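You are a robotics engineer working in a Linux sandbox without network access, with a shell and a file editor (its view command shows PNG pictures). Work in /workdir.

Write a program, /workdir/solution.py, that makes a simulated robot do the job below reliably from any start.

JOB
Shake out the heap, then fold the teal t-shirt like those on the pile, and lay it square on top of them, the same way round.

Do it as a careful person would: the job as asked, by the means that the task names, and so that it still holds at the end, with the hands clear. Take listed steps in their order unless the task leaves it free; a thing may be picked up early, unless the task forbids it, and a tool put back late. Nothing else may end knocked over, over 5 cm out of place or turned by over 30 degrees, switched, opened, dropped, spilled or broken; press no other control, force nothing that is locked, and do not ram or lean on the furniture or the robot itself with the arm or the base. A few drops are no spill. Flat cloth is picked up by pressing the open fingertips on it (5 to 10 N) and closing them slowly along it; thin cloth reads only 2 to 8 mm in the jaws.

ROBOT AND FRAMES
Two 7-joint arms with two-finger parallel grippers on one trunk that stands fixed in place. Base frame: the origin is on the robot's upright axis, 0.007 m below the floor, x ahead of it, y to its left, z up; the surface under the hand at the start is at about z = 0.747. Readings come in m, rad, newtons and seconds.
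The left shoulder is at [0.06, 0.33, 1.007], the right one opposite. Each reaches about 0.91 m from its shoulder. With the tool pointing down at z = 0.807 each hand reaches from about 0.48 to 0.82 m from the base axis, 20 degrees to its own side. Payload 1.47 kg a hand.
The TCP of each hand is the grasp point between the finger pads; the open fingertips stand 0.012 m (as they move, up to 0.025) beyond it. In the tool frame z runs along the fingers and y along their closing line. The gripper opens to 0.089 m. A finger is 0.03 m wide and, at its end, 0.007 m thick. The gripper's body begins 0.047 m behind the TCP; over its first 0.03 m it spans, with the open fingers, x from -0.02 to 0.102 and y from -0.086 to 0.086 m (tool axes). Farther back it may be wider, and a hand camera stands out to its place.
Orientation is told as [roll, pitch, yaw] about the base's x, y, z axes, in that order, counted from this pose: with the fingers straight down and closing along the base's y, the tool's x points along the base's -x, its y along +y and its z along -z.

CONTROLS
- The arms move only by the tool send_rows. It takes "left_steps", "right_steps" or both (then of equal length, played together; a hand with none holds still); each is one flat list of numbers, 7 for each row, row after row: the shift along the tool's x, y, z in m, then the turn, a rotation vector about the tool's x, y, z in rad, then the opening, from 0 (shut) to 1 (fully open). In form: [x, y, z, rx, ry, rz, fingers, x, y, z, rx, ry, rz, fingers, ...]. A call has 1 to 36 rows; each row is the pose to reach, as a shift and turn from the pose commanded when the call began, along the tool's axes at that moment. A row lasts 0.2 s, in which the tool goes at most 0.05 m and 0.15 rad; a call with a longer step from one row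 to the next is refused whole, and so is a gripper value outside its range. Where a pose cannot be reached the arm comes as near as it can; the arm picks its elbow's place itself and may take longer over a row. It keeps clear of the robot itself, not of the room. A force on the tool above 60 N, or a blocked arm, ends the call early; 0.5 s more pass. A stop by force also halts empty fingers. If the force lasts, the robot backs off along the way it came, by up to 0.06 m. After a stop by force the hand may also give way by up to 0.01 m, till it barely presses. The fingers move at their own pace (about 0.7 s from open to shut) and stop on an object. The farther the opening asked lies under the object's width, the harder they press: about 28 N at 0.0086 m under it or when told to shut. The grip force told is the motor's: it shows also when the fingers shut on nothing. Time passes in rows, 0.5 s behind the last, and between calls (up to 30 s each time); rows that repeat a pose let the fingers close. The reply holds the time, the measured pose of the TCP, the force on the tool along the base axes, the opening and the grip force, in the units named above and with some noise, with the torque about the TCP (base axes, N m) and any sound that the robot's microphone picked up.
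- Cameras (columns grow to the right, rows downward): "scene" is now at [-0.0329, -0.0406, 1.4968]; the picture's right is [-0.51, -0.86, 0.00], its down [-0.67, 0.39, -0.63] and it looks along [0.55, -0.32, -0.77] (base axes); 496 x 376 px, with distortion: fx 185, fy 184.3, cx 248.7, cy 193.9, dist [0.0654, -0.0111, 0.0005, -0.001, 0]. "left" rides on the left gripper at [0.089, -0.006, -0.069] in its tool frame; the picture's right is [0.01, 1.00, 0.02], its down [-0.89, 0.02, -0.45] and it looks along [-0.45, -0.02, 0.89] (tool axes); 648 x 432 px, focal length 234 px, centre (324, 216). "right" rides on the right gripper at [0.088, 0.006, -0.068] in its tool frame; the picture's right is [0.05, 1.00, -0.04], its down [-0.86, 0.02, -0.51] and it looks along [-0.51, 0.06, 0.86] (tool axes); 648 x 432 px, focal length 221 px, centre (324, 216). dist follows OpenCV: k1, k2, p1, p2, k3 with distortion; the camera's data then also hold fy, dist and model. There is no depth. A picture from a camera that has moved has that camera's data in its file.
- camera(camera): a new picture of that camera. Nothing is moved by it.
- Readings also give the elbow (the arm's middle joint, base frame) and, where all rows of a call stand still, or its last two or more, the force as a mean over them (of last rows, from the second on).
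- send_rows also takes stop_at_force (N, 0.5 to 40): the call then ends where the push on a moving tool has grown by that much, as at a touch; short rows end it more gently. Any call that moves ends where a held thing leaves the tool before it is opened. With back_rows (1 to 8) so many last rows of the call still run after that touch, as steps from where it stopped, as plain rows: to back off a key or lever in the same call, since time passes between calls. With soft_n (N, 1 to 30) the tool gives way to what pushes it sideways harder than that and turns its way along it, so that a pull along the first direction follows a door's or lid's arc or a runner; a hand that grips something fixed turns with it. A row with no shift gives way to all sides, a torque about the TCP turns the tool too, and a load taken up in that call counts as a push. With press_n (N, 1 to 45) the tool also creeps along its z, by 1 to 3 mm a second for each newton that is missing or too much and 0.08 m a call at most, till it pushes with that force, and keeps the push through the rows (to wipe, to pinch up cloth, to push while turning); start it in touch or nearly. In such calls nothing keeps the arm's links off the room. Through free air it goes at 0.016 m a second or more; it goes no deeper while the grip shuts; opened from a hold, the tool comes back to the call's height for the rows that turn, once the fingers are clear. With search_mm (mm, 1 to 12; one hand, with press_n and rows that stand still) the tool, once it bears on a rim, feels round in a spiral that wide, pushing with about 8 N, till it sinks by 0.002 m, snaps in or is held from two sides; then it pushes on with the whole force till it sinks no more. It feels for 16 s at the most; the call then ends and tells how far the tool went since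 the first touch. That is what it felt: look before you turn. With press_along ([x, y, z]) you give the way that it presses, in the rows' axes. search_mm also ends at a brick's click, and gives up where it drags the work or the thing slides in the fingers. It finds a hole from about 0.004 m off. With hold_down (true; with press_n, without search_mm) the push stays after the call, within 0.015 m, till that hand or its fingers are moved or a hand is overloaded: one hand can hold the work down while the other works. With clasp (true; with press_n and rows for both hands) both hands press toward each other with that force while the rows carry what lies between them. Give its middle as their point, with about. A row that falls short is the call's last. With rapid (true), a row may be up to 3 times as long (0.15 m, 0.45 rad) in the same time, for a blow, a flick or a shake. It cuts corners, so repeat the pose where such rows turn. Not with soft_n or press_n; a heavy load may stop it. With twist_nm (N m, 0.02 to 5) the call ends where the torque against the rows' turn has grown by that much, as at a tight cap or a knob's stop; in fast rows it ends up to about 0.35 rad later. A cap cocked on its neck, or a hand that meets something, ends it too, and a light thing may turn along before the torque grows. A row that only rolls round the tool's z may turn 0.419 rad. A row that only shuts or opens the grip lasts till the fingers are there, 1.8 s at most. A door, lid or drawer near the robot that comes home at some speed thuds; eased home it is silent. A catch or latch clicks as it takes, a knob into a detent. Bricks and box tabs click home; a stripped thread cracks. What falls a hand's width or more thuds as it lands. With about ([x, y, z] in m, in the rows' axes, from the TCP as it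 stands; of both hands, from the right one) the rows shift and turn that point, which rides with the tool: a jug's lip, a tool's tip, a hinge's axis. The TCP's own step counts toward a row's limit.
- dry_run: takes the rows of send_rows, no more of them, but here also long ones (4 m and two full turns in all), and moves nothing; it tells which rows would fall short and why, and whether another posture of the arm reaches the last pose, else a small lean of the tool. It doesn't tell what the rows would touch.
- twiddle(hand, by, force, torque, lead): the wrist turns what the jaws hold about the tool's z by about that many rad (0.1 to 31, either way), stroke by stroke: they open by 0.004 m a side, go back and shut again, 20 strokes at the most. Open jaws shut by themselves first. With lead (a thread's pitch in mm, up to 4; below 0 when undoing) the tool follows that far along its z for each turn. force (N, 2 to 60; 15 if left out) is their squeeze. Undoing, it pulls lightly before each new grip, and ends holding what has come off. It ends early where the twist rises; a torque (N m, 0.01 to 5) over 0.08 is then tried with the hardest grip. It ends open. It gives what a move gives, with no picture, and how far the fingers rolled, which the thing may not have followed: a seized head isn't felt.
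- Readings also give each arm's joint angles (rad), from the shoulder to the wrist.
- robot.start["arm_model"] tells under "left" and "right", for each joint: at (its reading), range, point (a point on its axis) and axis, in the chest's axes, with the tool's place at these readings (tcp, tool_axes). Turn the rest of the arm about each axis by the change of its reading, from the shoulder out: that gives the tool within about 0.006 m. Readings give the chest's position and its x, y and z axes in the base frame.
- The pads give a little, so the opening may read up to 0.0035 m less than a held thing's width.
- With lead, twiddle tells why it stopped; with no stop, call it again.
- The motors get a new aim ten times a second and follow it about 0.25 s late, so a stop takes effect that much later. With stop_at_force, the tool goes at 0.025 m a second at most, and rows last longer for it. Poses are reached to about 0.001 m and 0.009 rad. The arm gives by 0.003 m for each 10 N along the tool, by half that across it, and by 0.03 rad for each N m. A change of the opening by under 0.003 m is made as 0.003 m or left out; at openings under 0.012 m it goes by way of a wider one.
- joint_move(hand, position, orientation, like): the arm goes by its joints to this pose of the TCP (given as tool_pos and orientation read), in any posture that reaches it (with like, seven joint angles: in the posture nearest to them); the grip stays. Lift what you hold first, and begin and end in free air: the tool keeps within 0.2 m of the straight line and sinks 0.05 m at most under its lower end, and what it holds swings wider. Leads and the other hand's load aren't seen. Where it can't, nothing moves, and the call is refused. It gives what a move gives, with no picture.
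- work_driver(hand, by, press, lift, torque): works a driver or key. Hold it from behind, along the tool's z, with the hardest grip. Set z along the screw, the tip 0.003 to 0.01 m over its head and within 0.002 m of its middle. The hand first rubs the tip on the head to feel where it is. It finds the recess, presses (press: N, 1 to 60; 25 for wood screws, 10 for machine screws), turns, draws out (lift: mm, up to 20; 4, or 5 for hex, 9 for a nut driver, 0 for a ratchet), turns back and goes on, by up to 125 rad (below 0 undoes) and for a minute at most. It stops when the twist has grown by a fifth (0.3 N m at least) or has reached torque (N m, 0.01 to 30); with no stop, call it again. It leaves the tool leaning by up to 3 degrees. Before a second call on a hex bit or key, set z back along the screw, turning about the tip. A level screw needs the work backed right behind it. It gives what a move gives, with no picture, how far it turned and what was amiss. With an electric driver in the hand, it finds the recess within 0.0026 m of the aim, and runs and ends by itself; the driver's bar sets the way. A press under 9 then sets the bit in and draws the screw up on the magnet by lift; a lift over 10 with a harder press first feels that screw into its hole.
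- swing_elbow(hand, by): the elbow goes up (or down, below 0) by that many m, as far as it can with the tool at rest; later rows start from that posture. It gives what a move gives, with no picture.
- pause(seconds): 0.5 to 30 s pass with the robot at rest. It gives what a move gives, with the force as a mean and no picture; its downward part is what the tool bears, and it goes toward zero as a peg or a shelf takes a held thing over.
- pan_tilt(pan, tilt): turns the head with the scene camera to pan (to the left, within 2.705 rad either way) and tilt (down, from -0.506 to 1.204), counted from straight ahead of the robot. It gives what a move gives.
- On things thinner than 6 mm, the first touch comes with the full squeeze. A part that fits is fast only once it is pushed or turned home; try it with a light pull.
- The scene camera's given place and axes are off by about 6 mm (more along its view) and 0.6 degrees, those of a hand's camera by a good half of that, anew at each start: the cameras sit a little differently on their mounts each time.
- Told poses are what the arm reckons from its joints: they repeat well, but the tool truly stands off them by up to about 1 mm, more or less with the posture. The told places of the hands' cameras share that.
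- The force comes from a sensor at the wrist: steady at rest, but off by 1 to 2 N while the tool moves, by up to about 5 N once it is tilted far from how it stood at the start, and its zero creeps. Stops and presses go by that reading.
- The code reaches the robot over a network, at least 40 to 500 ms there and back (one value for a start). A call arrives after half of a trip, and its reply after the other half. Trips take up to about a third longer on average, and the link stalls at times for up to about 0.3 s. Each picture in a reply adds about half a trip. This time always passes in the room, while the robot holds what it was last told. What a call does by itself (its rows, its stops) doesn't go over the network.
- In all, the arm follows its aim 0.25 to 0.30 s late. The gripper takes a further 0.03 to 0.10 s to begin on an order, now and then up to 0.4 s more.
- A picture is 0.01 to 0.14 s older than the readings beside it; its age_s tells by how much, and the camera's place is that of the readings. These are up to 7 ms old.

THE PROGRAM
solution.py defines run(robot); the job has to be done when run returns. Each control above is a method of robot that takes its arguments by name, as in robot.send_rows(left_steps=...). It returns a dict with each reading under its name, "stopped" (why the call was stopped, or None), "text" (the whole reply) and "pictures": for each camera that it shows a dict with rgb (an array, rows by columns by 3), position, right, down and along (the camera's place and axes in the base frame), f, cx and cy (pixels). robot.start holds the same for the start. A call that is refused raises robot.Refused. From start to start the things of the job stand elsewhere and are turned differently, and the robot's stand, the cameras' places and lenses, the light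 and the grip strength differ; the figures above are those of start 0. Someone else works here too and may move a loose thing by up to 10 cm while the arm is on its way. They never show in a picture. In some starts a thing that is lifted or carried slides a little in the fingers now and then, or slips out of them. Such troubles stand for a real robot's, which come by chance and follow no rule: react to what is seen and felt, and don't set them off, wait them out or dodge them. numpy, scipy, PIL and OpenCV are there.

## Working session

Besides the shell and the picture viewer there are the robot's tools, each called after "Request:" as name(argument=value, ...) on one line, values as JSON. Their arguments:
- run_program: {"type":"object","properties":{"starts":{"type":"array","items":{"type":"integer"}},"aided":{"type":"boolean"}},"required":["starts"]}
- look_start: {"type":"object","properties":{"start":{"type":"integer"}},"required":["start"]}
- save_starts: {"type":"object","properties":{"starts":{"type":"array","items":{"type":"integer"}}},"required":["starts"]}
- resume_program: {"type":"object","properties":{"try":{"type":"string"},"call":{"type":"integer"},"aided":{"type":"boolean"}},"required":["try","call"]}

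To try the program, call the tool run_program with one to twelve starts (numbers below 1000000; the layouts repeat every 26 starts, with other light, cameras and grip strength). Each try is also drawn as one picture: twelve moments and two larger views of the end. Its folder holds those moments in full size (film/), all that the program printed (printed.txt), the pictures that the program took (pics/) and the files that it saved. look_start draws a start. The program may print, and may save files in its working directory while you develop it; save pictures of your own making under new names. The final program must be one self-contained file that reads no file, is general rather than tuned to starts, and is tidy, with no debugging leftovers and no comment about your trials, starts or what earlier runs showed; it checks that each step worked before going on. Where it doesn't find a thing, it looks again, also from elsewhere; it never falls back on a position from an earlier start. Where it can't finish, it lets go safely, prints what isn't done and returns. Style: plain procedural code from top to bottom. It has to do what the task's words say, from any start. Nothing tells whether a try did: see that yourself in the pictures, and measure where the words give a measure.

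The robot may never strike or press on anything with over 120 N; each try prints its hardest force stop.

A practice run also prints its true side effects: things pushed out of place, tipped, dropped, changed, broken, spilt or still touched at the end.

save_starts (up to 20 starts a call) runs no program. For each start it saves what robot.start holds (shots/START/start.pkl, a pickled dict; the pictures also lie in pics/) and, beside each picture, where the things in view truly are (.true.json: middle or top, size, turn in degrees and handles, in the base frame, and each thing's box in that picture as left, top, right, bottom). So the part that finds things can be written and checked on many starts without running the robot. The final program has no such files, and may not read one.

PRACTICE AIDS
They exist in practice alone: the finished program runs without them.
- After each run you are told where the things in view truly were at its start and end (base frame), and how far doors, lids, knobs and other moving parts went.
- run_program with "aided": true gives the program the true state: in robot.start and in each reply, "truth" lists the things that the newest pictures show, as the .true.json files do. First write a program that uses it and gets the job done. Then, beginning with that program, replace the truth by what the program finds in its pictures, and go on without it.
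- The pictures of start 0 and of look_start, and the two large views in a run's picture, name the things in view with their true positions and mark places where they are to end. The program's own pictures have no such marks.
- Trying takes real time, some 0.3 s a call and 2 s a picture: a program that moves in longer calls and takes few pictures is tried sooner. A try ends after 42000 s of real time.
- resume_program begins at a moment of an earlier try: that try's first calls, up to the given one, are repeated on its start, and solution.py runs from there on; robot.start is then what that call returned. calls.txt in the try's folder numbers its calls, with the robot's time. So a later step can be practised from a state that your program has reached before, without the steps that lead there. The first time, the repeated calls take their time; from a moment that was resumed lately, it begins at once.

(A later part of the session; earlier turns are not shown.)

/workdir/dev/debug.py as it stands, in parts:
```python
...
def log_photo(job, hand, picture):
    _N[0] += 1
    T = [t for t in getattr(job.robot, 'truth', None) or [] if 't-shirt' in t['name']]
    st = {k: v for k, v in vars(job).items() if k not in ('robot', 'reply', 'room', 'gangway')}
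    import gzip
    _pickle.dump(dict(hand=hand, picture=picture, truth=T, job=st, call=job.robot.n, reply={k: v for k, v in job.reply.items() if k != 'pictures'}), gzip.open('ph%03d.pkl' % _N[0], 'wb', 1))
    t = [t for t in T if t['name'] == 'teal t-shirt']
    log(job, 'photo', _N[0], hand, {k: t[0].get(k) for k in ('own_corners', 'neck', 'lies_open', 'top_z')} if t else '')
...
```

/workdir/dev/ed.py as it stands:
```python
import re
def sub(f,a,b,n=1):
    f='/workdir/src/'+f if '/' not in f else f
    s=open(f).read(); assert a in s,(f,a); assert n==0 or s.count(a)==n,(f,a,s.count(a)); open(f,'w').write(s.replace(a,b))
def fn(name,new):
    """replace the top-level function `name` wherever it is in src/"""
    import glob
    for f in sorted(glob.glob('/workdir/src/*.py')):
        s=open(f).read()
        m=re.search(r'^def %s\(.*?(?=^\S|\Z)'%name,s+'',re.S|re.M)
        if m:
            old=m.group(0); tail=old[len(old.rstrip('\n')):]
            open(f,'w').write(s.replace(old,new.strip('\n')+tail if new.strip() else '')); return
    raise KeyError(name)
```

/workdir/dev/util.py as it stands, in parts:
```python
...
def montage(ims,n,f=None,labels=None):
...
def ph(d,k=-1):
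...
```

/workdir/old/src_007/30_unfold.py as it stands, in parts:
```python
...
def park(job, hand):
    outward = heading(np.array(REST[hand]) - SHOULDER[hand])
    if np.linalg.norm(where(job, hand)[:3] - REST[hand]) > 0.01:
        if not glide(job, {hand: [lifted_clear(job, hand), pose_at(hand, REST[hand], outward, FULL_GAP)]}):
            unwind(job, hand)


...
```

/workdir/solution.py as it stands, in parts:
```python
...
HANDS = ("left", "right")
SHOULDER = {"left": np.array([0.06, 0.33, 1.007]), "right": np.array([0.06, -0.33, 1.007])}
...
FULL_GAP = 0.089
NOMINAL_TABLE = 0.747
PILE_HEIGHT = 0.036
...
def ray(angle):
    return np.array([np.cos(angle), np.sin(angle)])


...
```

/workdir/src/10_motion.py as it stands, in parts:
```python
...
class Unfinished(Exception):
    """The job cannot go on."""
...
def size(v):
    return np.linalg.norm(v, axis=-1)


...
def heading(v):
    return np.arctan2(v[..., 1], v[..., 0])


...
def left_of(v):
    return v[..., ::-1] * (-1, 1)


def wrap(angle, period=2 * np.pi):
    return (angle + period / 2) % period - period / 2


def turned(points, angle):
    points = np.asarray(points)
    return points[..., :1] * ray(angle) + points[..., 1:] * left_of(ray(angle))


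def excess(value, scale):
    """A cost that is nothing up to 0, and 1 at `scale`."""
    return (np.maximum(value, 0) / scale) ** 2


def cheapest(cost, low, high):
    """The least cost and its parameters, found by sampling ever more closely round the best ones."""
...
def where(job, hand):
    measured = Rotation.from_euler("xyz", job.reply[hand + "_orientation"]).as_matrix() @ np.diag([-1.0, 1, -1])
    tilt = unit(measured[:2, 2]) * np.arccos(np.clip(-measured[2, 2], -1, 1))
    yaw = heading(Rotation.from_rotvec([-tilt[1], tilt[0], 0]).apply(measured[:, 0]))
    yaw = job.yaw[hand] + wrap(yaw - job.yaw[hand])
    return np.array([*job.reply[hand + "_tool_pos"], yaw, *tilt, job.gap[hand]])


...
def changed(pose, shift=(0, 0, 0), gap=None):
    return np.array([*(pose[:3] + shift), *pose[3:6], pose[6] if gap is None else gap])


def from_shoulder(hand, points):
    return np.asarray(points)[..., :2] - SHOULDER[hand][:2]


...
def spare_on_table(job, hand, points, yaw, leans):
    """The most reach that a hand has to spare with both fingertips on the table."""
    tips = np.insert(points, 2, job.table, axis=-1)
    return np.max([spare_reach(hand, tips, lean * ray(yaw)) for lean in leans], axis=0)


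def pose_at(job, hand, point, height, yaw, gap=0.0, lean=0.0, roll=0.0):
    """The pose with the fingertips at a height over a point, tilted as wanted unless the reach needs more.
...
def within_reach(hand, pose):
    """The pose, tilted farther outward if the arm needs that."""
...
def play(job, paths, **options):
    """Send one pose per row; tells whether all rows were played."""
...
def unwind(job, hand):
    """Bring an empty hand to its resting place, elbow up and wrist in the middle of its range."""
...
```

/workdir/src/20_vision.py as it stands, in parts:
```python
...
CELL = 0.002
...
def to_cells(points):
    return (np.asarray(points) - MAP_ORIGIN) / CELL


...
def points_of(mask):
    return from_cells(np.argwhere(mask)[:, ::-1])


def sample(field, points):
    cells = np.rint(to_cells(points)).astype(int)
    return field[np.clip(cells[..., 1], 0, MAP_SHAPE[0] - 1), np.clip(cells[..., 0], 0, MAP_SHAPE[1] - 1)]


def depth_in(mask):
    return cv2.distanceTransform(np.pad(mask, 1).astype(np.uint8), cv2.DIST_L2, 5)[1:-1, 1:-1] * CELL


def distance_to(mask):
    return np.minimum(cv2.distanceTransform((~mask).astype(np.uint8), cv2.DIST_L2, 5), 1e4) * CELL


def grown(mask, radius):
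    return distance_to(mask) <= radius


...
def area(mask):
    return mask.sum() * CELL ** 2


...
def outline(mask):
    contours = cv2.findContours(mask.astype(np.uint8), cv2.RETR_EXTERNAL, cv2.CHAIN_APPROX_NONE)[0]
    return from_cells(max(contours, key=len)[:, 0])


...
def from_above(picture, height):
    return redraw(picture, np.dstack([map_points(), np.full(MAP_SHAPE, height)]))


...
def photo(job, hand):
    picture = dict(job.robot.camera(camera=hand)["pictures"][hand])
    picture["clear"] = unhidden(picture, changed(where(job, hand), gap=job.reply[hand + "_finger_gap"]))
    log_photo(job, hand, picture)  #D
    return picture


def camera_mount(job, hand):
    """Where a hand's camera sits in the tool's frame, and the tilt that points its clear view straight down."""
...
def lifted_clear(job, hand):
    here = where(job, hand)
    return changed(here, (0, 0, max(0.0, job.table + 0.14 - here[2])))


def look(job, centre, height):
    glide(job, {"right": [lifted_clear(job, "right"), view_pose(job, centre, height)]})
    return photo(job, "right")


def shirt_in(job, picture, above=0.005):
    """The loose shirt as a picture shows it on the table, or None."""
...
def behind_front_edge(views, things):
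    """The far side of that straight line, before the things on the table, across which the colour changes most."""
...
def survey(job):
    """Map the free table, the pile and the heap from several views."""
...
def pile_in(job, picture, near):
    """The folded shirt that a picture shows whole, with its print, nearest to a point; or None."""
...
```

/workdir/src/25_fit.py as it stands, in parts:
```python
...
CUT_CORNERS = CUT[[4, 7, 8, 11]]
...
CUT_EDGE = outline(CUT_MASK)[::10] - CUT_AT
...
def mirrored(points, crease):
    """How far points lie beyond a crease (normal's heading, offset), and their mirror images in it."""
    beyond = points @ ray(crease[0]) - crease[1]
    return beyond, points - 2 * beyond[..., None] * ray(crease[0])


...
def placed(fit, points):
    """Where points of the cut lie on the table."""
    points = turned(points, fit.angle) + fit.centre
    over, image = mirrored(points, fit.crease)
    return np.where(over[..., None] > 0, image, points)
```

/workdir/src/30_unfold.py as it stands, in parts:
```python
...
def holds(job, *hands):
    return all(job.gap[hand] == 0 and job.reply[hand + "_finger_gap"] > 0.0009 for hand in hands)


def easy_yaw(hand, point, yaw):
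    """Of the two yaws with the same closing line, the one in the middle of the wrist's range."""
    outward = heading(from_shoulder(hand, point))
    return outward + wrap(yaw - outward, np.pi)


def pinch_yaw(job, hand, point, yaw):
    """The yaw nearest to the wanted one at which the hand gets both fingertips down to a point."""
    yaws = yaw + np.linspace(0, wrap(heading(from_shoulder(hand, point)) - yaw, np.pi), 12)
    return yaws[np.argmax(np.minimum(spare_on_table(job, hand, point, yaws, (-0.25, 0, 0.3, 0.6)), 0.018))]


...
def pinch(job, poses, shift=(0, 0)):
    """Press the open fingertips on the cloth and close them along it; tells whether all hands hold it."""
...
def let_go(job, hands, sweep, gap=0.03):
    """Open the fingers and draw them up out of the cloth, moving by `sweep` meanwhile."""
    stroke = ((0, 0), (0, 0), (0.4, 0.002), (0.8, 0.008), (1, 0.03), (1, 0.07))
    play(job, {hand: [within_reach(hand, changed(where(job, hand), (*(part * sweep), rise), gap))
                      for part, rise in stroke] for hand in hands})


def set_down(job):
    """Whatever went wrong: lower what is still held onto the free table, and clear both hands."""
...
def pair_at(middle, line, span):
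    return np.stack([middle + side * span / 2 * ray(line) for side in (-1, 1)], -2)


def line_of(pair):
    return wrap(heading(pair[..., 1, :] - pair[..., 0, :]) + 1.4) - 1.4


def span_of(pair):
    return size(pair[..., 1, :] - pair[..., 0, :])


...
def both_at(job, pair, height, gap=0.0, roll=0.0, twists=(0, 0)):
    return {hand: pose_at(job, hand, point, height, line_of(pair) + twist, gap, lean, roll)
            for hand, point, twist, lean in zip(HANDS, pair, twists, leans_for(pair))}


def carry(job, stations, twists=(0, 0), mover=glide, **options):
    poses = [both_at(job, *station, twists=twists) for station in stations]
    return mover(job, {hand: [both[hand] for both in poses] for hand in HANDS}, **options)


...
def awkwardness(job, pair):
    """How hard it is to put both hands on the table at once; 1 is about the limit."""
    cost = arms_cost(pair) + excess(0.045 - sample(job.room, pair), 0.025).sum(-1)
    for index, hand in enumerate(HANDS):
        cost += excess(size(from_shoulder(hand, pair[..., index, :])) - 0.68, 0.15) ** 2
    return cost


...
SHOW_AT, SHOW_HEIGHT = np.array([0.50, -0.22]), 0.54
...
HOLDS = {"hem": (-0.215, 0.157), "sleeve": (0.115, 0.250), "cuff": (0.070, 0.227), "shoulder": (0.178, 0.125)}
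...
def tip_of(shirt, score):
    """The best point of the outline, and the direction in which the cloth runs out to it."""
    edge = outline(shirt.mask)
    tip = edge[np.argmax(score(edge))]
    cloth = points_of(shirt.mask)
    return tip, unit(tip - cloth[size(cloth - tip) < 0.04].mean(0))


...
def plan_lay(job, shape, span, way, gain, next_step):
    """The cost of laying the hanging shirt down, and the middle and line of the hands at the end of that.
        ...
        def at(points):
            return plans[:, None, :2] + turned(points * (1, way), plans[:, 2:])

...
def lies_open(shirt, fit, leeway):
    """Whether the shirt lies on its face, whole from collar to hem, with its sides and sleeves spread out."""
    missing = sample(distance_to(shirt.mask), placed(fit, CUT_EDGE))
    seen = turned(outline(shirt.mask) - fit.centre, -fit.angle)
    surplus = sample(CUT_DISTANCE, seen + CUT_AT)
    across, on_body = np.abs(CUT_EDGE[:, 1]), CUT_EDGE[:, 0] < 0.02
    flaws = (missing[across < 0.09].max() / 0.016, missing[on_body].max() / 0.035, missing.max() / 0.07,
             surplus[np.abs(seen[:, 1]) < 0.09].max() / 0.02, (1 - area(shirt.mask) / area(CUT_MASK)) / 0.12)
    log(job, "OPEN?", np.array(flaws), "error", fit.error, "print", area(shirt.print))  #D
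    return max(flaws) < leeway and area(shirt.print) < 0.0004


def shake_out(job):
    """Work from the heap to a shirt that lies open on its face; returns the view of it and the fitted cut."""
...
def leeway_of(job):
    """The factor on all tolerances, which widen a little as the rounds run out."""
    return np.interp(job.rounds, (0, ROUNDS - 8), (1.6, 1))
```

View /workdir/view/a.png

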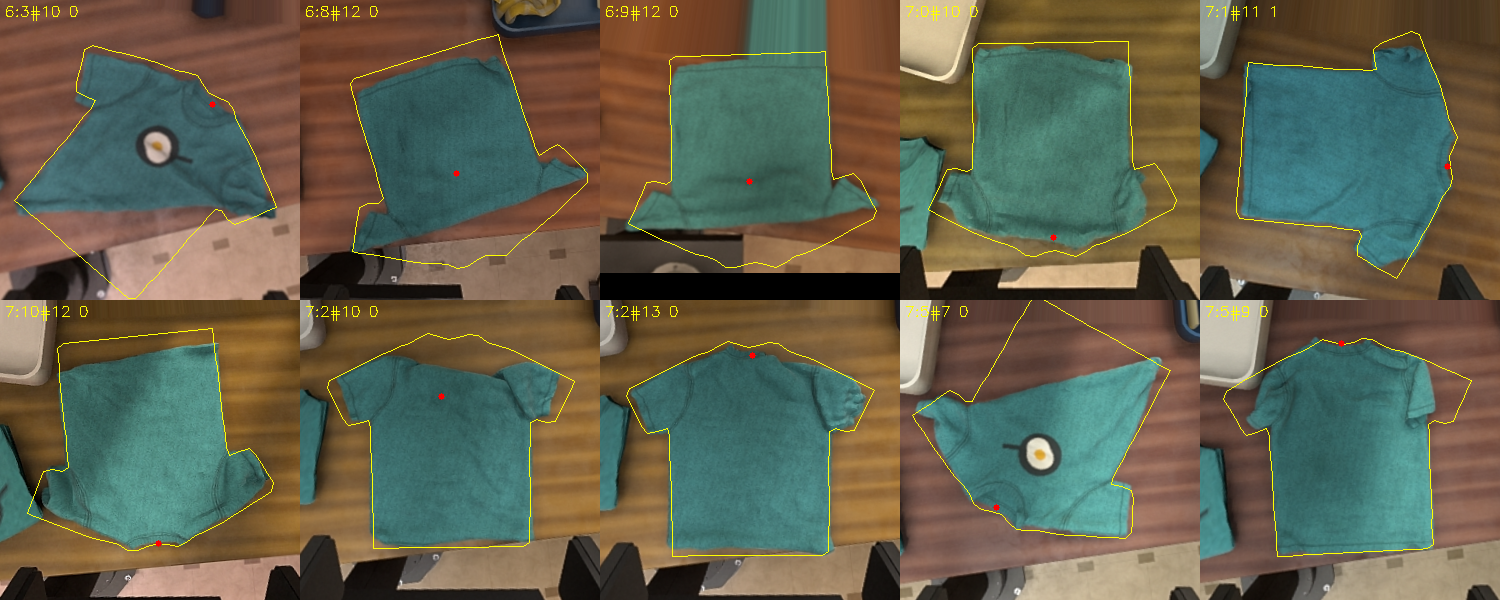

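```bash
cd /workdir && sed -i 's|missing.max() / 0.07,|missing.max() / 0.09,|' src/30_unfold.py && cat > src/40_fold.py <<'E'


# ---------------------------------------------------------------- folding

def turn_over(job, tip, out, crease, zone):
    """Carry the edge at `tip` over a crease to its mirror image, and draw it on till `zone` is free of cloth."""
    bite, gap = 0.028, 0.04
    held = tip - bite * out
    beyond, target = mirrored(held, crease)
    turn = 2 * wrap(crease[0] - heading(out))
    yaw = pinch_yaw(job, "right", tip, easy_yaw("right", held, heading(left_of(out)) + turn / 2) - turn / 2)
    route = []
    for phase in np.linspace(0, np.pi, 9)[1:]:
        part = (1 - np.cos(phase)) / 2
        height = 0.004 + 0.012 * part + beyond * (0.4 * np.sin(phase) + 0.9 * min(part, 1 - part))
        route.append(pose_at(job, "right", held + part * (target - held), height, yaw + part * turn, lean=0.2 * part))
    done = (pinch(job, {"right": pose_at(job, "right", held + out * gap / 2, 0.008, yaw, gap)}, -out * gap / 2)
            and glide(job, {"right": route}) and holds(job, "right"))
    view = done and shirt_in(job, photo(job, "right"), 0.008)
    if view:
        left_over = sample(view.mask, zone).mean() * size(zone[0, -1] - zone[0, 0])
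        pull = min(2 * left_over, job.pile.width - 0.01 - bite - beyond)
        log(job, "PULL", left_over, pull, "beyond", beyond)  #D
        log_map(job, "pull", view.colours, [view.mask], [target], [zone[:, 0]])  #D
        if pull > 0.005:
            glide(job, {"right": [pose_at(job, "right", target - pull * ray(crease[0]), 0.016, yaw + turn)]}, 0.02)
    let_go(job, ["right"], -0.03 * ray(crease[0]) * done)


def fold_sides(job, shirt, fit):
    """Fold each side onto the back, first by its sleeve and then by its hem; returns the view of the strip."""
    along, half = ray(fit.angle), job.pile.width / 2 - 0.003
    for side in (1, -1):
        across = side * left_of(along)
        crease = (heading(across), fit.centre @ across + half)
        for station, stretch in ((0.075, (0.05, 0.16)), (-0.19, (-0.19, -0.12))):
            zone = placed(fit, [[(x, side * y) for y in np.linspace(half, half + 0.06, 60)]
                                for x in np.linspace(*stretch, 10)])
            for _ in range(2):
                tip, out = tip_of(shirt, lambda edge: edge @ across - np.abs((edge - fit.centre) @ along - station))
                log(job, "SIDE", side, station, mirrored(tip, crease)[0])  #D
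                if mirrored(tip, crease)[0] < 0.032:
                    break
                out = ray(crease[0] + (station > 0) * np.clip(wrap(heading(out) - crease[0]), -0.45, 0.45))
                turn_over(job, tip, out, crease, zone)
                shirt = find_shirt(job, 0.45)
    return shirt


def box_of(shirt, angle):
    """The rectangle of a folded shirt whose collar lies roughly toward `angle`, and the cloth in its frame."""
    edge = outline(shirt.mask)
    angle += wrap(np.radians(cv2.minAreaRect(edge.astype(np.float32))[2]) - angle, np.pi / 2)
    box = squared_up(shirt.mask, angle)
    box.cloth = turned(points_of(shirt.mask) - box.centre, -box.angle)
    return box


def end_grips(box, end, inset, bite):
    """Two points inside the corners at the collar's end (1) or the other one (-1), in the box's frame."""
    along, across = box.cloth.T
    near_end = np.abs(end * along - box.length / 2 + 0.04) < 0.015
    lanes = np.percentile(across[near_end], (98, 2)) + (-inset, inset)
    return np.array([(end * (np.max(end * along[np.abs(across - lane) < 0.004]) - bite), lane) for lane in lanes])


def stance_cost(job, pair):
    """How hard it is to pinch two neighbouring corners; 1 is about the limit."""
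    line = line_of(pair)
    cost = awkwardness(job, pair) + excess(np.abs(line + 1.25) - 0.4, 0.45)
    for index, (hand, leans) in enumerate(zip(HANDS, ((0.3, 0.5, 0.7), (-0.1, 0)))):
        cost += excess(0.03 - spare_on_table(job, hand, pair[..., index, :], line, leans), 0.02)
    return cost


def shove(job, box, aim):
    """Press the cloth down with both hands and slide it over the table to where `aim` costs least."""
    half = np.array([box.length, box.width]) / 2
    rim = np.array([(x, y) for x in (-1, -0.3, 0.3, 1) for y in (-1, 1)]) * half

    def moved(plans, points, part):
        return box.centre + part * plans[..., None, :2] + turned(points, box.angle + part * plans[..., 2:3])

    def pressed(plans):
        return plans[..., None, 3:] * (half - (0.04, 0.03)) * [[-1], [1]]

    def cost(plans):
        strain = np.max([awkwardness(job, moved(plans, pressed(plans), part)) for part in (0, 0.3, 0.7, 1)], axis=0)
        crowding = sum(excess(margin - sample(job.gangway, moved(plans, rim, part)), 0.03).sum(1)
                       + excess(margin - 0.02 - sample(job.room, moved(plans, rim, part)), 0.02).sum(1)
                       for part, margin in ((0.3, 0.015), (0.7, 0.015), (1, 0.045)))
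        return (3 * np.log1p(aim(lambda points: moved(plans, points, 1))) + strain + excess(strain - 0.7, 0.2)
                + crowding - 2 * size(pressed(plans))[:, 0] / half[0] + size(plans[:, :2]) + 0.2 * np.abs(plans[:, 2]))

    least, plan = cheapest(cost, (-0.25, -0.3, -1.9, -1, -1), (0.25, 0.3, 1.9, 1, 1))
    log(job, "SHOVE", least, plan, "aim", aim(lambda points: moved(plan, points, 1)), "strain", [awkwardness(job, moved(plan, pressed(plan), part)) for part in (0, 0.5, 1)])  #D
    rows = int(max((size(plan[:2]) + abs(plan[2]) * half[0]) / 0.02, abs(plan[2]) / 0.09)) + 2
    poses = [both_at(job, moved(plan, pressed(plan) * (1 + min(0.08 * part, 0.02)), part), 0.01, 0.05)
             for part in (0, 0, 0, *np.linspace(0, 1, rows))]
    if come_down(job, poses[0]):
        glide(job, {hand: [both[hand] for both in poses] for hand in HANDS}, press_n=4)
    glide(job, {hand: [lifted_clear(job, hand)] for hand in HANDS})
    park(job, "left")
    job.shirt_at = box.centre + plan[:2]
    return box_of(find_shirt(job, 0.45, 0.008), box.angle + plan[2])


def on_table(box, points):
    return box.centre + turned(points, box.angle)


def bring_to_hand(job, box, aim):
    """Slide the cloth till it lies well for the next step; returns its box, or None."""
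    for _ in range(4):
        log(job, "AIM", aim(lambda points: on_table(box, points)), "box", box.centre, box.angle, box.length, box.width)  #D
        if aim(lambda points: on_table(box, points)) < 1:
            return box
        box = shove(job, box, aim)
    return None


def is_neat(job, box, length):
    """Whether a folded shirt is square, of the wanted size, and has nothing sticking out."""
    sticking_out = (np.abs(box.cloth) - (box.length / 2, box.width / 2)).max()
    flaws = (abs(box.length - length) / (0.09 * length), abs(box.width - job.pile.width) / 0.02,
             sticking_out / 0.012, (1 - area(box.mask) / (box.length * box.width)) / 0.13)
    log(job, "NEAT?", np.array(flaws), box.length, box.width)  #D
    return max(flaws) < leeway_of(job)


def handedness(job):
    """1 if the collar is carried to the pile with the left hand on the shirt's own left, else -1."""
    return 1 if abs(wrap(job.pile.angle - 0.25)) < 1.7 else -1


def halve(job, strip):
    """Fold the strip's hem up onto its shoulders with both hands; returns the box of the packet, or None."""
    bite, gap = T["bite1"], T["gap1"]

    def effort(at, order):
        ends = [at(np.array([(x, -0.07), (x, 0.07)])[::order]) for x in (-0.2, 0.19)]
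        return sum(stance_cost(job, pair) for pair in ends) + 0.5 * (order != handedness(job))

    strip = bring_to_hand(job, strip, lambda at: np.minimum(effort(at, 1), effort(at, -1)))
    if not strip or not is_neat(job, strip, 2 * job.pile.length):
        return None
    order = min((1, -1), key=lambda order: effort(lambda points: on_table(strip, points), order))
    along = ray(strip.angle)
    hem = end_grips(strip, -1, 0.018, bite)
    shoulders = end_grips(strip, 1, 0.018, bite - T["over"])
    shoulders[:, 1] = hem[:, 1] + np.mean(shoulders[:, 1] - hem[:, 1])
    shoulders[:, 0] = np.mean(shoulders[:, 0] + hem[:, 0]) - hem[:, 0]
    hem, shoulders = (on_table(strip, pair[::-order]) for pair in (hem, shoulders))
    radius = size(shoulders - hem).mean() / 2
    log(job, "HALVE", hem.ravel(), shoulders.ravel())  #D
    arch = [(hem + (shoulders - hem) * (1 - np.cos(phase)) / 2,
             0.006 + (T["land1"] - 0.006) * phase / np.pi + T["arch"] * radius * np.sin(phase)) for phase in np.linspace(0, np.pi, 9)[1:]]
    if not (pinch(job, both_at(job, hem - along * gap / 2, 0.008, gap), along * gap / 2)
            and carry(job, arch) and holds(job, *HANDS)):
        return None
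    T["release1"](job, along)
    park(job, "left")
    job.shirt_at = strip.centre + along * strip.length / 4
    return box_of(find_shirt(job, 0.4, 0.012), strip.angle)


def stack(job, packet):
    """Lift the packet by the corners beside its collar, turn it face up and trail it onto the pile."""
    bite, gap, order = T["bite2"], T["gap2"], handedness(job)
    packet = bring_to_hand(job, packet, lambda at: stance_cost(job, at(np.array([(0.1, -0.07), (0.1, 0.07)])[::order])))
    if not packet or not is_neat(job, packet, job.pile.length + 0.008):
        return False
    along, grips = ray(packet.angle), end_grips(packet, 1, T["inset2"], bite)[::-order]
    hang = packet.length / 2 + grips[:, 0].mean()
    taken = on_table(packet, grips)

    def over_pile(back, height):
        lengthwise = grips[:, 0] + (packet.length - job.pile.length) / 4 - back
        return on_table(job.pile, np.column_stack([lengthwise, -grips[:, 1]])), PILE_HEIGHT + height

    if not (pinch(job, both_at(job, taken + along * gap / 2, 0.008, gap, T["roll2"] * order), -along * gap / 2)
            and carry(job, [(taken - 0.2 * hang * along, 0.6 * hang), *turning_way(
                taken - 0.8 * hang * along, *over_pile(hang + 0.07, hang + 0.06))]) and holds(job, *HANDS)):
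        return False
    pile = pile_in(job, photo(job, "right"), job.pile.centre)
    if pile and size(pile.centre - job.pile.centre) > 0.01 and abs(pile.length - job.pile.length) < 0.012:
        job.pile = pile
    way = ((1.15, 1.2), (1.03, 1.03), (0.6, 0.72), (0.2, 0.35), (0, T["land2"] / hang))
    if not (carry(job, [over_pile(back * hang, rise * hang) for back, rise in way], step=0.03) and holds(job, *HANDS)):
        return False
    T["release2"](job, ray(job.pile.angle))
    park(job, "left")
    return True


def turning_way(start, end, height):
    """Stations from one pair to another that keep the hands equally far apart."""
    return [(pair_at(start.mean(0) + part * (end - start).mean(0), line, span_of(start)), height)
            for part, line in zip(np.linspace(0, 1, 6), np.linspace(line_of(start), line_of(end), 6))]


def lies_on_pile(job):
    """Whether the pile is as square as before, with the new shirt's print where the last one's was."""
    before, after = job.pile, pile_in(job, look(job, job.pile.centre, 0.4), job.pile.centre)
    return bool(after) and size(after.print_at - before.print_at) < 0.035 and max(
        after.length - before.length, after.width - before.width) < 0.04
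E
cat > src/90_run.py <<'E'


def run(robot):
    job = SimpleNamespace(robot=robot, reply=robot.start, table=NOMINAL_TABLE, rounds=ROUNDS,
                          random=np.random.default_rng(0),
                          yaw=dict.fromkeys(HANDS, 0.0), gap=dict.fromkeys(HANDS, FULL_GAP))
    job.mount = camera_mount(job, "right")
    try:
        for hand in HANDS:
            unwind(job, hand)
        job.reply = robot.pan_tilt(pan=float(heading(SHOW_AT)), tilt=0.65)
        survey(job)
        while True:
            shirt, fit = shake_out(job)
            packet = halve(job, box_of(fold_sides(job, shirt, fit), fit.angle))
            if packet and stack(job, packet):
                break
            set_down(job)
        if not lies_on_pile(job):
            raise Unfinished("the t-shirt does not lie square on the pile")
    except (Unfinished, robot.Refused) as trouble:
        print("Not done:", trouble)
    set_down(job)
E
python3 - <<'E'
import sys; sys.path.insert(0,'/workdir/dev')
from ed import *
fn('folded_shape','''
def squared_up(mask, angle):
    """Middle, heading, length and width of a four-sided piece whose long sides run roughly toward `angle`."""
    edge, centre = outline(mask), points_of(mask).mean(0)
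    for _ in range(2):
        local = turned(edge - centre, -angle)
        sides = local[np.abs(local[:, 0]) < np.ptp(local[:, 0]) / 2 - 0.04]
        if min((sides[:, 1] > 0).sum(), (sides[:, 1] < 0).sum()) > 20:
            angle += np.mean([np.arctan(np.polyfit(*sides[sides[:, 1] * side > 0].T, 1)[0]) for side in (-1, 1)])
    along, across = turned(edge, -angle).T
    low, high = np.transpose([np.percentile(along, (3, 99)), np.percentile(across, (6, 94))])
    return SimpleNamespace(mask=mask, centre=turned((low + high) / 2, angle), angle=wrap(angle),
                           length=high[0] - low[0], width=high[1] - low[1])


def folded_shape(mask, printed):
    """The rectangle of a folded shirt that lies print up, heading toward its collar."""
    centre, _, degrees = cv2.minAreaRect(outline(mask).astype(np.float32))
    print_at = points_of(printed).mean(0)
    box = squared_up(mask, max(np.radians(degrees + 90 * np.arange(4)), key=lambda a: ray(a) @ (centre - print_at)))
    box.print_at = print_at
    return box
''')
E
cat > dev/variant.py <<'E'

def rel_brush(job, out): let_go(job, HANDS, 0.04 * out)
def rel_reverse(job, out, gap=0.045):
    st = [(p * gap / 2, 0, p * gap) for p in (0.3, 0.6, 1, 1)] + [(gap / 2, z, gap) for z in (0.01, 0.035, 0.07)]
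    play(job, {h: [within_reach(h, changed(where(job, h), (*(s * out), z), g)) for s, z, g in st] for h in HANDS})
T = dict(bite1=0.022, gap1=0.035, over=0.01, land1=0.022, arch=0.85, release1=rel_reverse, bite2=0.027, gap2=0.04, inset2=0.012, roll2=0.07, land2=0.018, release2=rel_reverse)
E
cat > dev/res.py <<'E'

def resumed(robot, run, k):
    import gzip, pickle
    P = pickle.load(gzip.open('/workdir/runs/%s/ph%03d.pkl' % (run, k)))
    job = SimpleNamespace(**P['job']); job.robot = robot; job.reply = robot.start if 'right_tool_pos' in robot.start else P['reply']
    free = job.free & ~job.pile.mask
    job.room = depth_in(free) - distance_to(free)
    job.gangway = distance_to(job.top & ~free) - depth_in(job.top & ~free)
    if not hasattr(job, 'rounds'):
        job.rounds = 0; job.random = np.random.default_rng(0); job.pile.print_at = job.pile.centre - 0.055 * ray(job.pile.angle)
    return job

def snap(job, cam='scene'):
    log_photo(job, 'scene', job.robot.camera(camera=cam)["pictures"][cam])
E
cat > dev/a.py <<'E'
# offline check of the slide planner over layouts and strip orientations
from t_fit import *
exec(''.join(open(f).read() for f in sorted(glob.glob('src/*.py')))+open('dev/variant.py').read())
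out=[]
log=lambda job,*a: out.append(a)
log_map=lambda *a:0
come_down=lambda *a,**k:False
glide=park=lifted_clear=lambda *a,**k:0
find_shirt=lambda *a:None
is_neat=lambda *a:False
for s in (1,3,4,6,8):
    job=ph(f'007_start{s}',4)[0]
    V=[from_above(ph(f'007_start{s}',k)[1],NOMINAL_TABLE) for k in (1,2)]
    job.top&=behind_front_edge(V,grown(job.pile.mask,.01)); job.free&=job.top
    free = job.free & ~job.pile.mask; job.room = depth_in(free) - distance_to(free); job.gangway = distance_to(job.top & ~free) - depth_in(job.top & ~free)
    for names,incut in (('hc',[HOLDS['hem'],HOLDS['cuff']]),('ch',[HOLDS['cuff'],HOLDS['hem']]),('hh',[(-.215,.157),(-.215,-.157)]),('ss',[(.178,.125),(.178,-.125)])):
      in_cut=np.array(incut)
      for way in (1,-1):
        shape, corners, ax = (turned(points - in_cut.mean(0), -line_of(in_cut)) for points in (CUT_EDGE[::2], CUT_CORNERS,np.array([(0,0),(.05,0)])))
        for points in (shape, corners,ax): points[:, 1] = np.abs(points[:, 1]) - 0.015
        def side_folds(at):
            stretch = size(from_shoulder("right", at(corners)))
            return (excess(stretch - 0.72, 0.08) + excess(0.28 - stretch, 0.06)).sum(1)
        t=time.time()
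        c,end,line,way,gain=min([plan_lay(job,shape,span_of(in_cut)-.02,way,g,side_folds) for g in ((-.02,.12) if way>0 else (-.02,))],key=lambda p:p[0])
        a=end+turned(ax*(1,way),line)
        L=[.425]
        box_of=lambda sh,ang:SimpleNamespace(centre=job.shirt_at,angle=wrap(ang),length=L[0],width=.18)
        job.shirt_at=a[0]; out.clear()
        halve(job,box_of(0,heading(a[1]-a[0])))
        A=[o for o in out if o[0]=='AIM']; st=[max(o[-1]) for o in out if o[0]=='SHOVE']
        job.shirt_at=A[-1][3]+.1*ray(A[-1][4]); L[0]=.22; out.clear()
        stack(job,box_of(0,A[-1][4])); B=[o for o in out if o[0]=='AIM'];st+=[max(o[-1]) for o in out if o[0]=='SHOVE']
        print(s,names,way,gain,'%.1f'%c,a[0],'ang',np.round([o[4] for o in A],1),'aim',np.round([o[1] for o in A],1),'| ang',np.round([o[4] for o in B],1),np.round([o[1] for o in B],1),np.round(st,1),'%.0fs'%(time.time()-t))
E
python3 dev/a.py
```

```text
1 hc 1 -0.02 0.4 [ 0.499 -0.31 ] ang [-1.2 -2.9] aim [280.3   0.1] | ang [-2.9] [0.1] [0.1] 0s
1 hc -1 -0.02 0.3 [ 0.56 -0.32] ang [-1.6 -2.9] aim [254.1   0.1] | ang [-2.9] [0.1] [0.1] 0s
1 ch 1 -0.02 0.4 [ 0.478 -0.278] ang [1.5 0.3] aim [182.8   0.7] | ang [0.3 2.2 3. ] [503.2   5.7   0. ] [0.1 0.7 0. ] 1s
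1 ch -1 -0.02 1.0 [ 0.564 -0.302] ang [1.9 0.3] aim [360.2   0.7] | ang [0.3 2.1 3. ] [503.    6.7   0. ] [0.1 0.6 0. ] 1s
1 hh 1 -0.02 0.2 [ 0.523 -0.289] ang [0.2 0.3] aim [2.4 0.7] | ang [0.3 2.1 3. ] [506.6   6.4   0. ] [0.4 0.7 0. ] 1s
1 hh -1 -0.02 0.0 [ 0.493 -0.278] ang [-2.9] aim [0.3] | ang [-2.9] [0.2] [] 0s
1 ss 1 -0.02 0.0 [ 0.469 -0.256] ang [-2.8] aim [0.8] | ang [-2.8 -2.9] [1.3 0. ] [0.] 0s
1 ss -1 -0.02 0.2 [ 0.535 -0.288] ang [0.2 0.3] aim [2.3 0.7] | ang [0.3 2.1 3. ] [502.4   6.1   0. ] [0.4 0.8 0. ] 1s
3 hc 1 -0.02 1.9 [ 0.57 -0.13] ang [-1.2 -1.7 -1.8 -1.8] aim [180.8  68.4  63.8  66.8] | ang [-1.8 -2.9] [50.8  0. ] [1.7 0.  0.  0.  6.3] 1s
3 hc -1 -0.02 2.7 [ 0.567 -0.122] ang [-1.4 -1.7 -1.8 -1.8] aim [156.2  74.8  66.7  63.7] | ang [-1.8 -2.6 -2.8] [48.3  4.6  0. ] [0.7 0.  0.  0.  5.9 0.3] 1s
3 ch 1 0.12 4.0 [ 0.625 -0.369] ang [1.7 0.7 0.4 0.4] aim [491.7  20.6  10.2  10.8] | ang [0.4 1.5 3. ] [581.8 116.8   0.1] [0.7 0.7 0.5 0.5 0.8 0.5] 1s
3 ch -1 -0.02 4.2 [ 0.555 -0.088] ang [2.2 2.7 2.7 2.7] aim [112.4  40.2  37.7  37.4] | ang [2.7] [0.7] [0. 0. 0. 0.] 1s
3 hh 1 0.12 1.5 [ 0.645 -0.338] ang [0.1 0.2 0.4 0.4] aim [112.3  20.2   9.6   9.9] | ang [0.4 1.4 3. ] [587.5 126.8   0.1] [0.8 0.3 0.6 0.5 0.8 0.6] 1s
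3 hh -1 -0.02 2.4 [ 0.607 -0.353] ang [-2.7 -2.7 -2.7 -2.7] aim [26.2 13.5 11.9 12.6] | ang [-2.7] [0.7] [1.  0.4 0.4 0.4] 1s
3 ss 1 -0.02 1.9 [ 0.591 -0.338] ang [-2.8 -2.7 -2.8 -2.7] aim [17.  13.4 12.3 11.1] | ang [-2.7 -2.8] [1.1 0. ] [0.7 0.4 0.4 0.3 0.1] 1s
3 ss -1 -0.02 0.6 [ 0.565 -0.071] ang [0.3 0.6 0.4 0.4] aim [13.  16.3 10.1 10.2] | ang [0.4 1.5 3. ] [572.6  97.7   0.1] [0.8 0.4 0.5 0.7 0.8 0.4] 1s
4 hc 1 -0.02 3.2 [ 0.569 -0.163] ang [-1.2 -1.6 -1.7 -1.7] aim [204.6 103.3  84.1  79.5] | ang [-1.7 -2.8 -2.9] [65.5  2.4  0. ] [0.3 0.  0.  0.  6.4 3.7] 1s
4 hc -1 -0.02 5.9 [ 0.555 -0.163] ang [-1.3 -1.6 -1.7 -1.7] aim [209.3  98.7  81.8  81.2] | ang [-1.7 -2.7 -3. ] [66.5  5.8  0. ] [0.1 0.  0.  0.  7.1 3.1] 1s
4 ch 1 0.12 8.3 [ 0.637 -0.388] ang [1.9 0.8 0.8 0.8] aim [642.5  27.8  24.4  24.5] | ang [0.8 1.7 3. ] [424.8  48.9   0. ] [0.7 0.7 0.3 0.3 0.7 0.5] 1s
4 ch -1 -0.02 10.4 [ 0.555 -0.164] ang [2.3 1.2 0.8 0.8] aim [151.3  79.5  24.6  25.3] | ang [0.8 1.8 3. ] [417.8  36.3   0.1] [5.  0.2 0.2 0.2 0.8 0.4] 1s
4 hh 1 0.12 1.8 [ 0.635 -0.38 ] ang [0.2 0.3 0.4 0.5] aim [101.   22.4  17.9  18.2] | ang [0.5 1.3 2.1 3. ] [620.8 263.1  22.3   0.1] [1.9 0.7 0.5 0.5 1.3 0.8 0.4] 1s
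4 hh -1 -0.02 4.3 [ 0.605 -0.395] ang [-2.7 -2.6 -2.6 -2.6] aim [35.2 23.4 20.7 19. ] | ang [-2.6 -2.8] [2.3 0. ] [2.  0.7 0.6 0.7 0.3] 1s
4 ss 1 0.12 3.3 [ 0.61  -0.413] ang [-2.8 -2.5 -2.6 -2.5] aim [54.7 25.  24.  22. ] | ang [-2.5 -2.9] [4.9 0. ] [3.  0.9 0.7 0.7 0.5] 1s
4 ss -1 -0.02 4.0 [ 0.554 -0.105] ang [0.4 0.9 0.8 0.8] aim [20.1 40.9 25.5 24.5] | ang [0.8 1.8 3. ] [424.4  36.4   0.1] [0.4 0.4 0.3 0.3 0.8 0.3] 1s
6 hc 1 0.12 1.0 [ 0.512 -0.348] ang [-1.3 -2.8] aim [373.3   0.6] | ang [-2.8] [0.5] [0.3] 0s
6 hc -1 -0.02 0.3 [ 0.544 -0.364] ang [-1.6 -2.8] aim [296.5   0.6] | ang [-2.8] [0.5] [0.3] 0s
6 ch 1 0.12 1.2 [ 0.505 -0.346] ang [1.3 0.3 0.3 0.3] aim [140.4   1.2   1.1   1.2] | ang [0.3 1.8 3. ] [539.6  21.8   0. ] [0.3 0.4 0.4 0.4 0.8 0. ] 1s
6 ch -1 -0.02 2.1 [ 0.547 -0.352] ang [2.  0.3 0.3 0.3] aim [391.7   1.2   1.1   1.1] | ang [0.3 1.9 3. ] [529.9  16.8   0. ] [0.5 0.4 0.3 0.3 0.8 0. ] 1s
6 hh 1 -0.02 0.6 [ 0.535 -0.351] ang [0.1 0.3 0.3 0.3] aim [16.2  1.1  1.2  1.1] | ang [0.3 1.9 3. ] [540.4  18.4   0. ] [0.4 0.4 0.4 0.3 0.9 0. ] 1s
6 hh -1 -0.02 0.1 [ 0.518 -0.32 ] ang [-2.9] aim [0.9] | ang [-2.9] [0.4] [] 0s
6 ss 1 -0.02 0.3 [ 0.519 -0.318] ang [-2.8] aim [1.] | ang [-2.8] [0.6] [] 0s
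6 ss -1 -0.02 0.3 [ 0.543 -0.341] ang [0.1 0.3 0.3 0.3] aim [21.7  1.2  1.2  1.1] | ang [0.3 1.9 3. ] [535.2  16.6   0. ] [0.4 0.4 0.4 0.4 0.8 0. ] 1s
8 hc 1 -0.02 0.4 [ 0.492 -0.122] ang [-1.1 -0.8 -2.6 -2.9] aim [119.7  42.5   3.2   0.3] | ang [-2.9] [0.1] [1.1 5.1 0.2] 1s
8 hc -1 -0.02 3.0 [ 0.542 -0.36 ] ang [-1.5 -2.9] aim [343.1   0.5] | ang [-2.9] [0.] [0.2] 0s
8 ch 1 0.12 1.2 [ 0.519 -0.372] ang [1.4 0.3] aim [251.8   0.8] | ang [0.3 1.9 3. ] [525.1  12.7   0. ] [0.2 0.8 0. ] 1s
8 ch -1 -0.02 3.0 [ 0.571 -0.34 ] ang [2.1 0.3 0.3] aim [401.7   1.7   0.8] | ang [0.3 1.9 3. ] [526.3  12.7   0. ] [0.8 0.5 0.8 0.1] 1s
8 hh 1 0.12 1.0 [ 0.531 -0.327] ang [-0.   0.3] aim [30.5  0.8] | ang [0.3 2.  3. ] [525.7  11.2   0. ] [0.3 0.8 0. ] 1s
8 hh -1 -0.02 0.3 [ 0.522 -0.372] ang [-2.9 -2.9] aim [6.4 0.3] | ang [-2.9] [0.1] [0.6] 0s
8 ss 1 -0.02 0.3 [ 0.506 -0.364] ang [-2.9 -2.9] aim [3.3 0.3] | ang [-2.9] [0.1] [0.6] 0s
8 ss -1 -0.02 0.8 [ 0.534 -0.33 ] ang [-0.   0.3] aim [29.   0.8] | ang [0.3 1.9 3. ] [522.   11.8   0. ] [0.3 0.8 0. ] 1s
```

```bash
cd /workdir && cp dev/a.py dev/t_plan.py && cat > dev/a.py <<'E'
from t_fit import *
ims=[];L=[]
for s in (3,4,6,8,9,12):
    job=ph(f'007_start{s}',4)[0]
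    V=[from_above(ph(f'007_start{s}',k)[1],NOMINAL_TABLE) for k in (1,2)]
    job.top&=behind_front_edge(V,grown(job.pile.mask,.01)); job.free&=job.top
    c=np.where(V[0][1][...,None],V[0][0],V[1][0]*V[1][1][...,None]).astype('u1')
    cv2.drawContours(c,cv2.findContours((job.free&~job.pile.mask).astype('u1'),1,1)[0],-1,(255,255,0),2)
    for h,rs,col in (('left',(.72,.84),(255,0,0)),('right',(.27,.72),(0,255,255))):
        for r in rs: cv2.circle(c,tuple(int(v) for v in to_cells(SHOULDER[h][:2])),int(r/CELL),col,1)
    ims.append(cv2.resize(np.ascontiguousarray(c.transpose(1,0,2)[::-1,::-1][:,:700]),None,fx=.7,fy=.7,interpolation=cv2.INTER_AREA));L.append(s)
montage(ims,3,'view/a.png',L)
E
python3 dev/a.py
```

```text
(no output)
```

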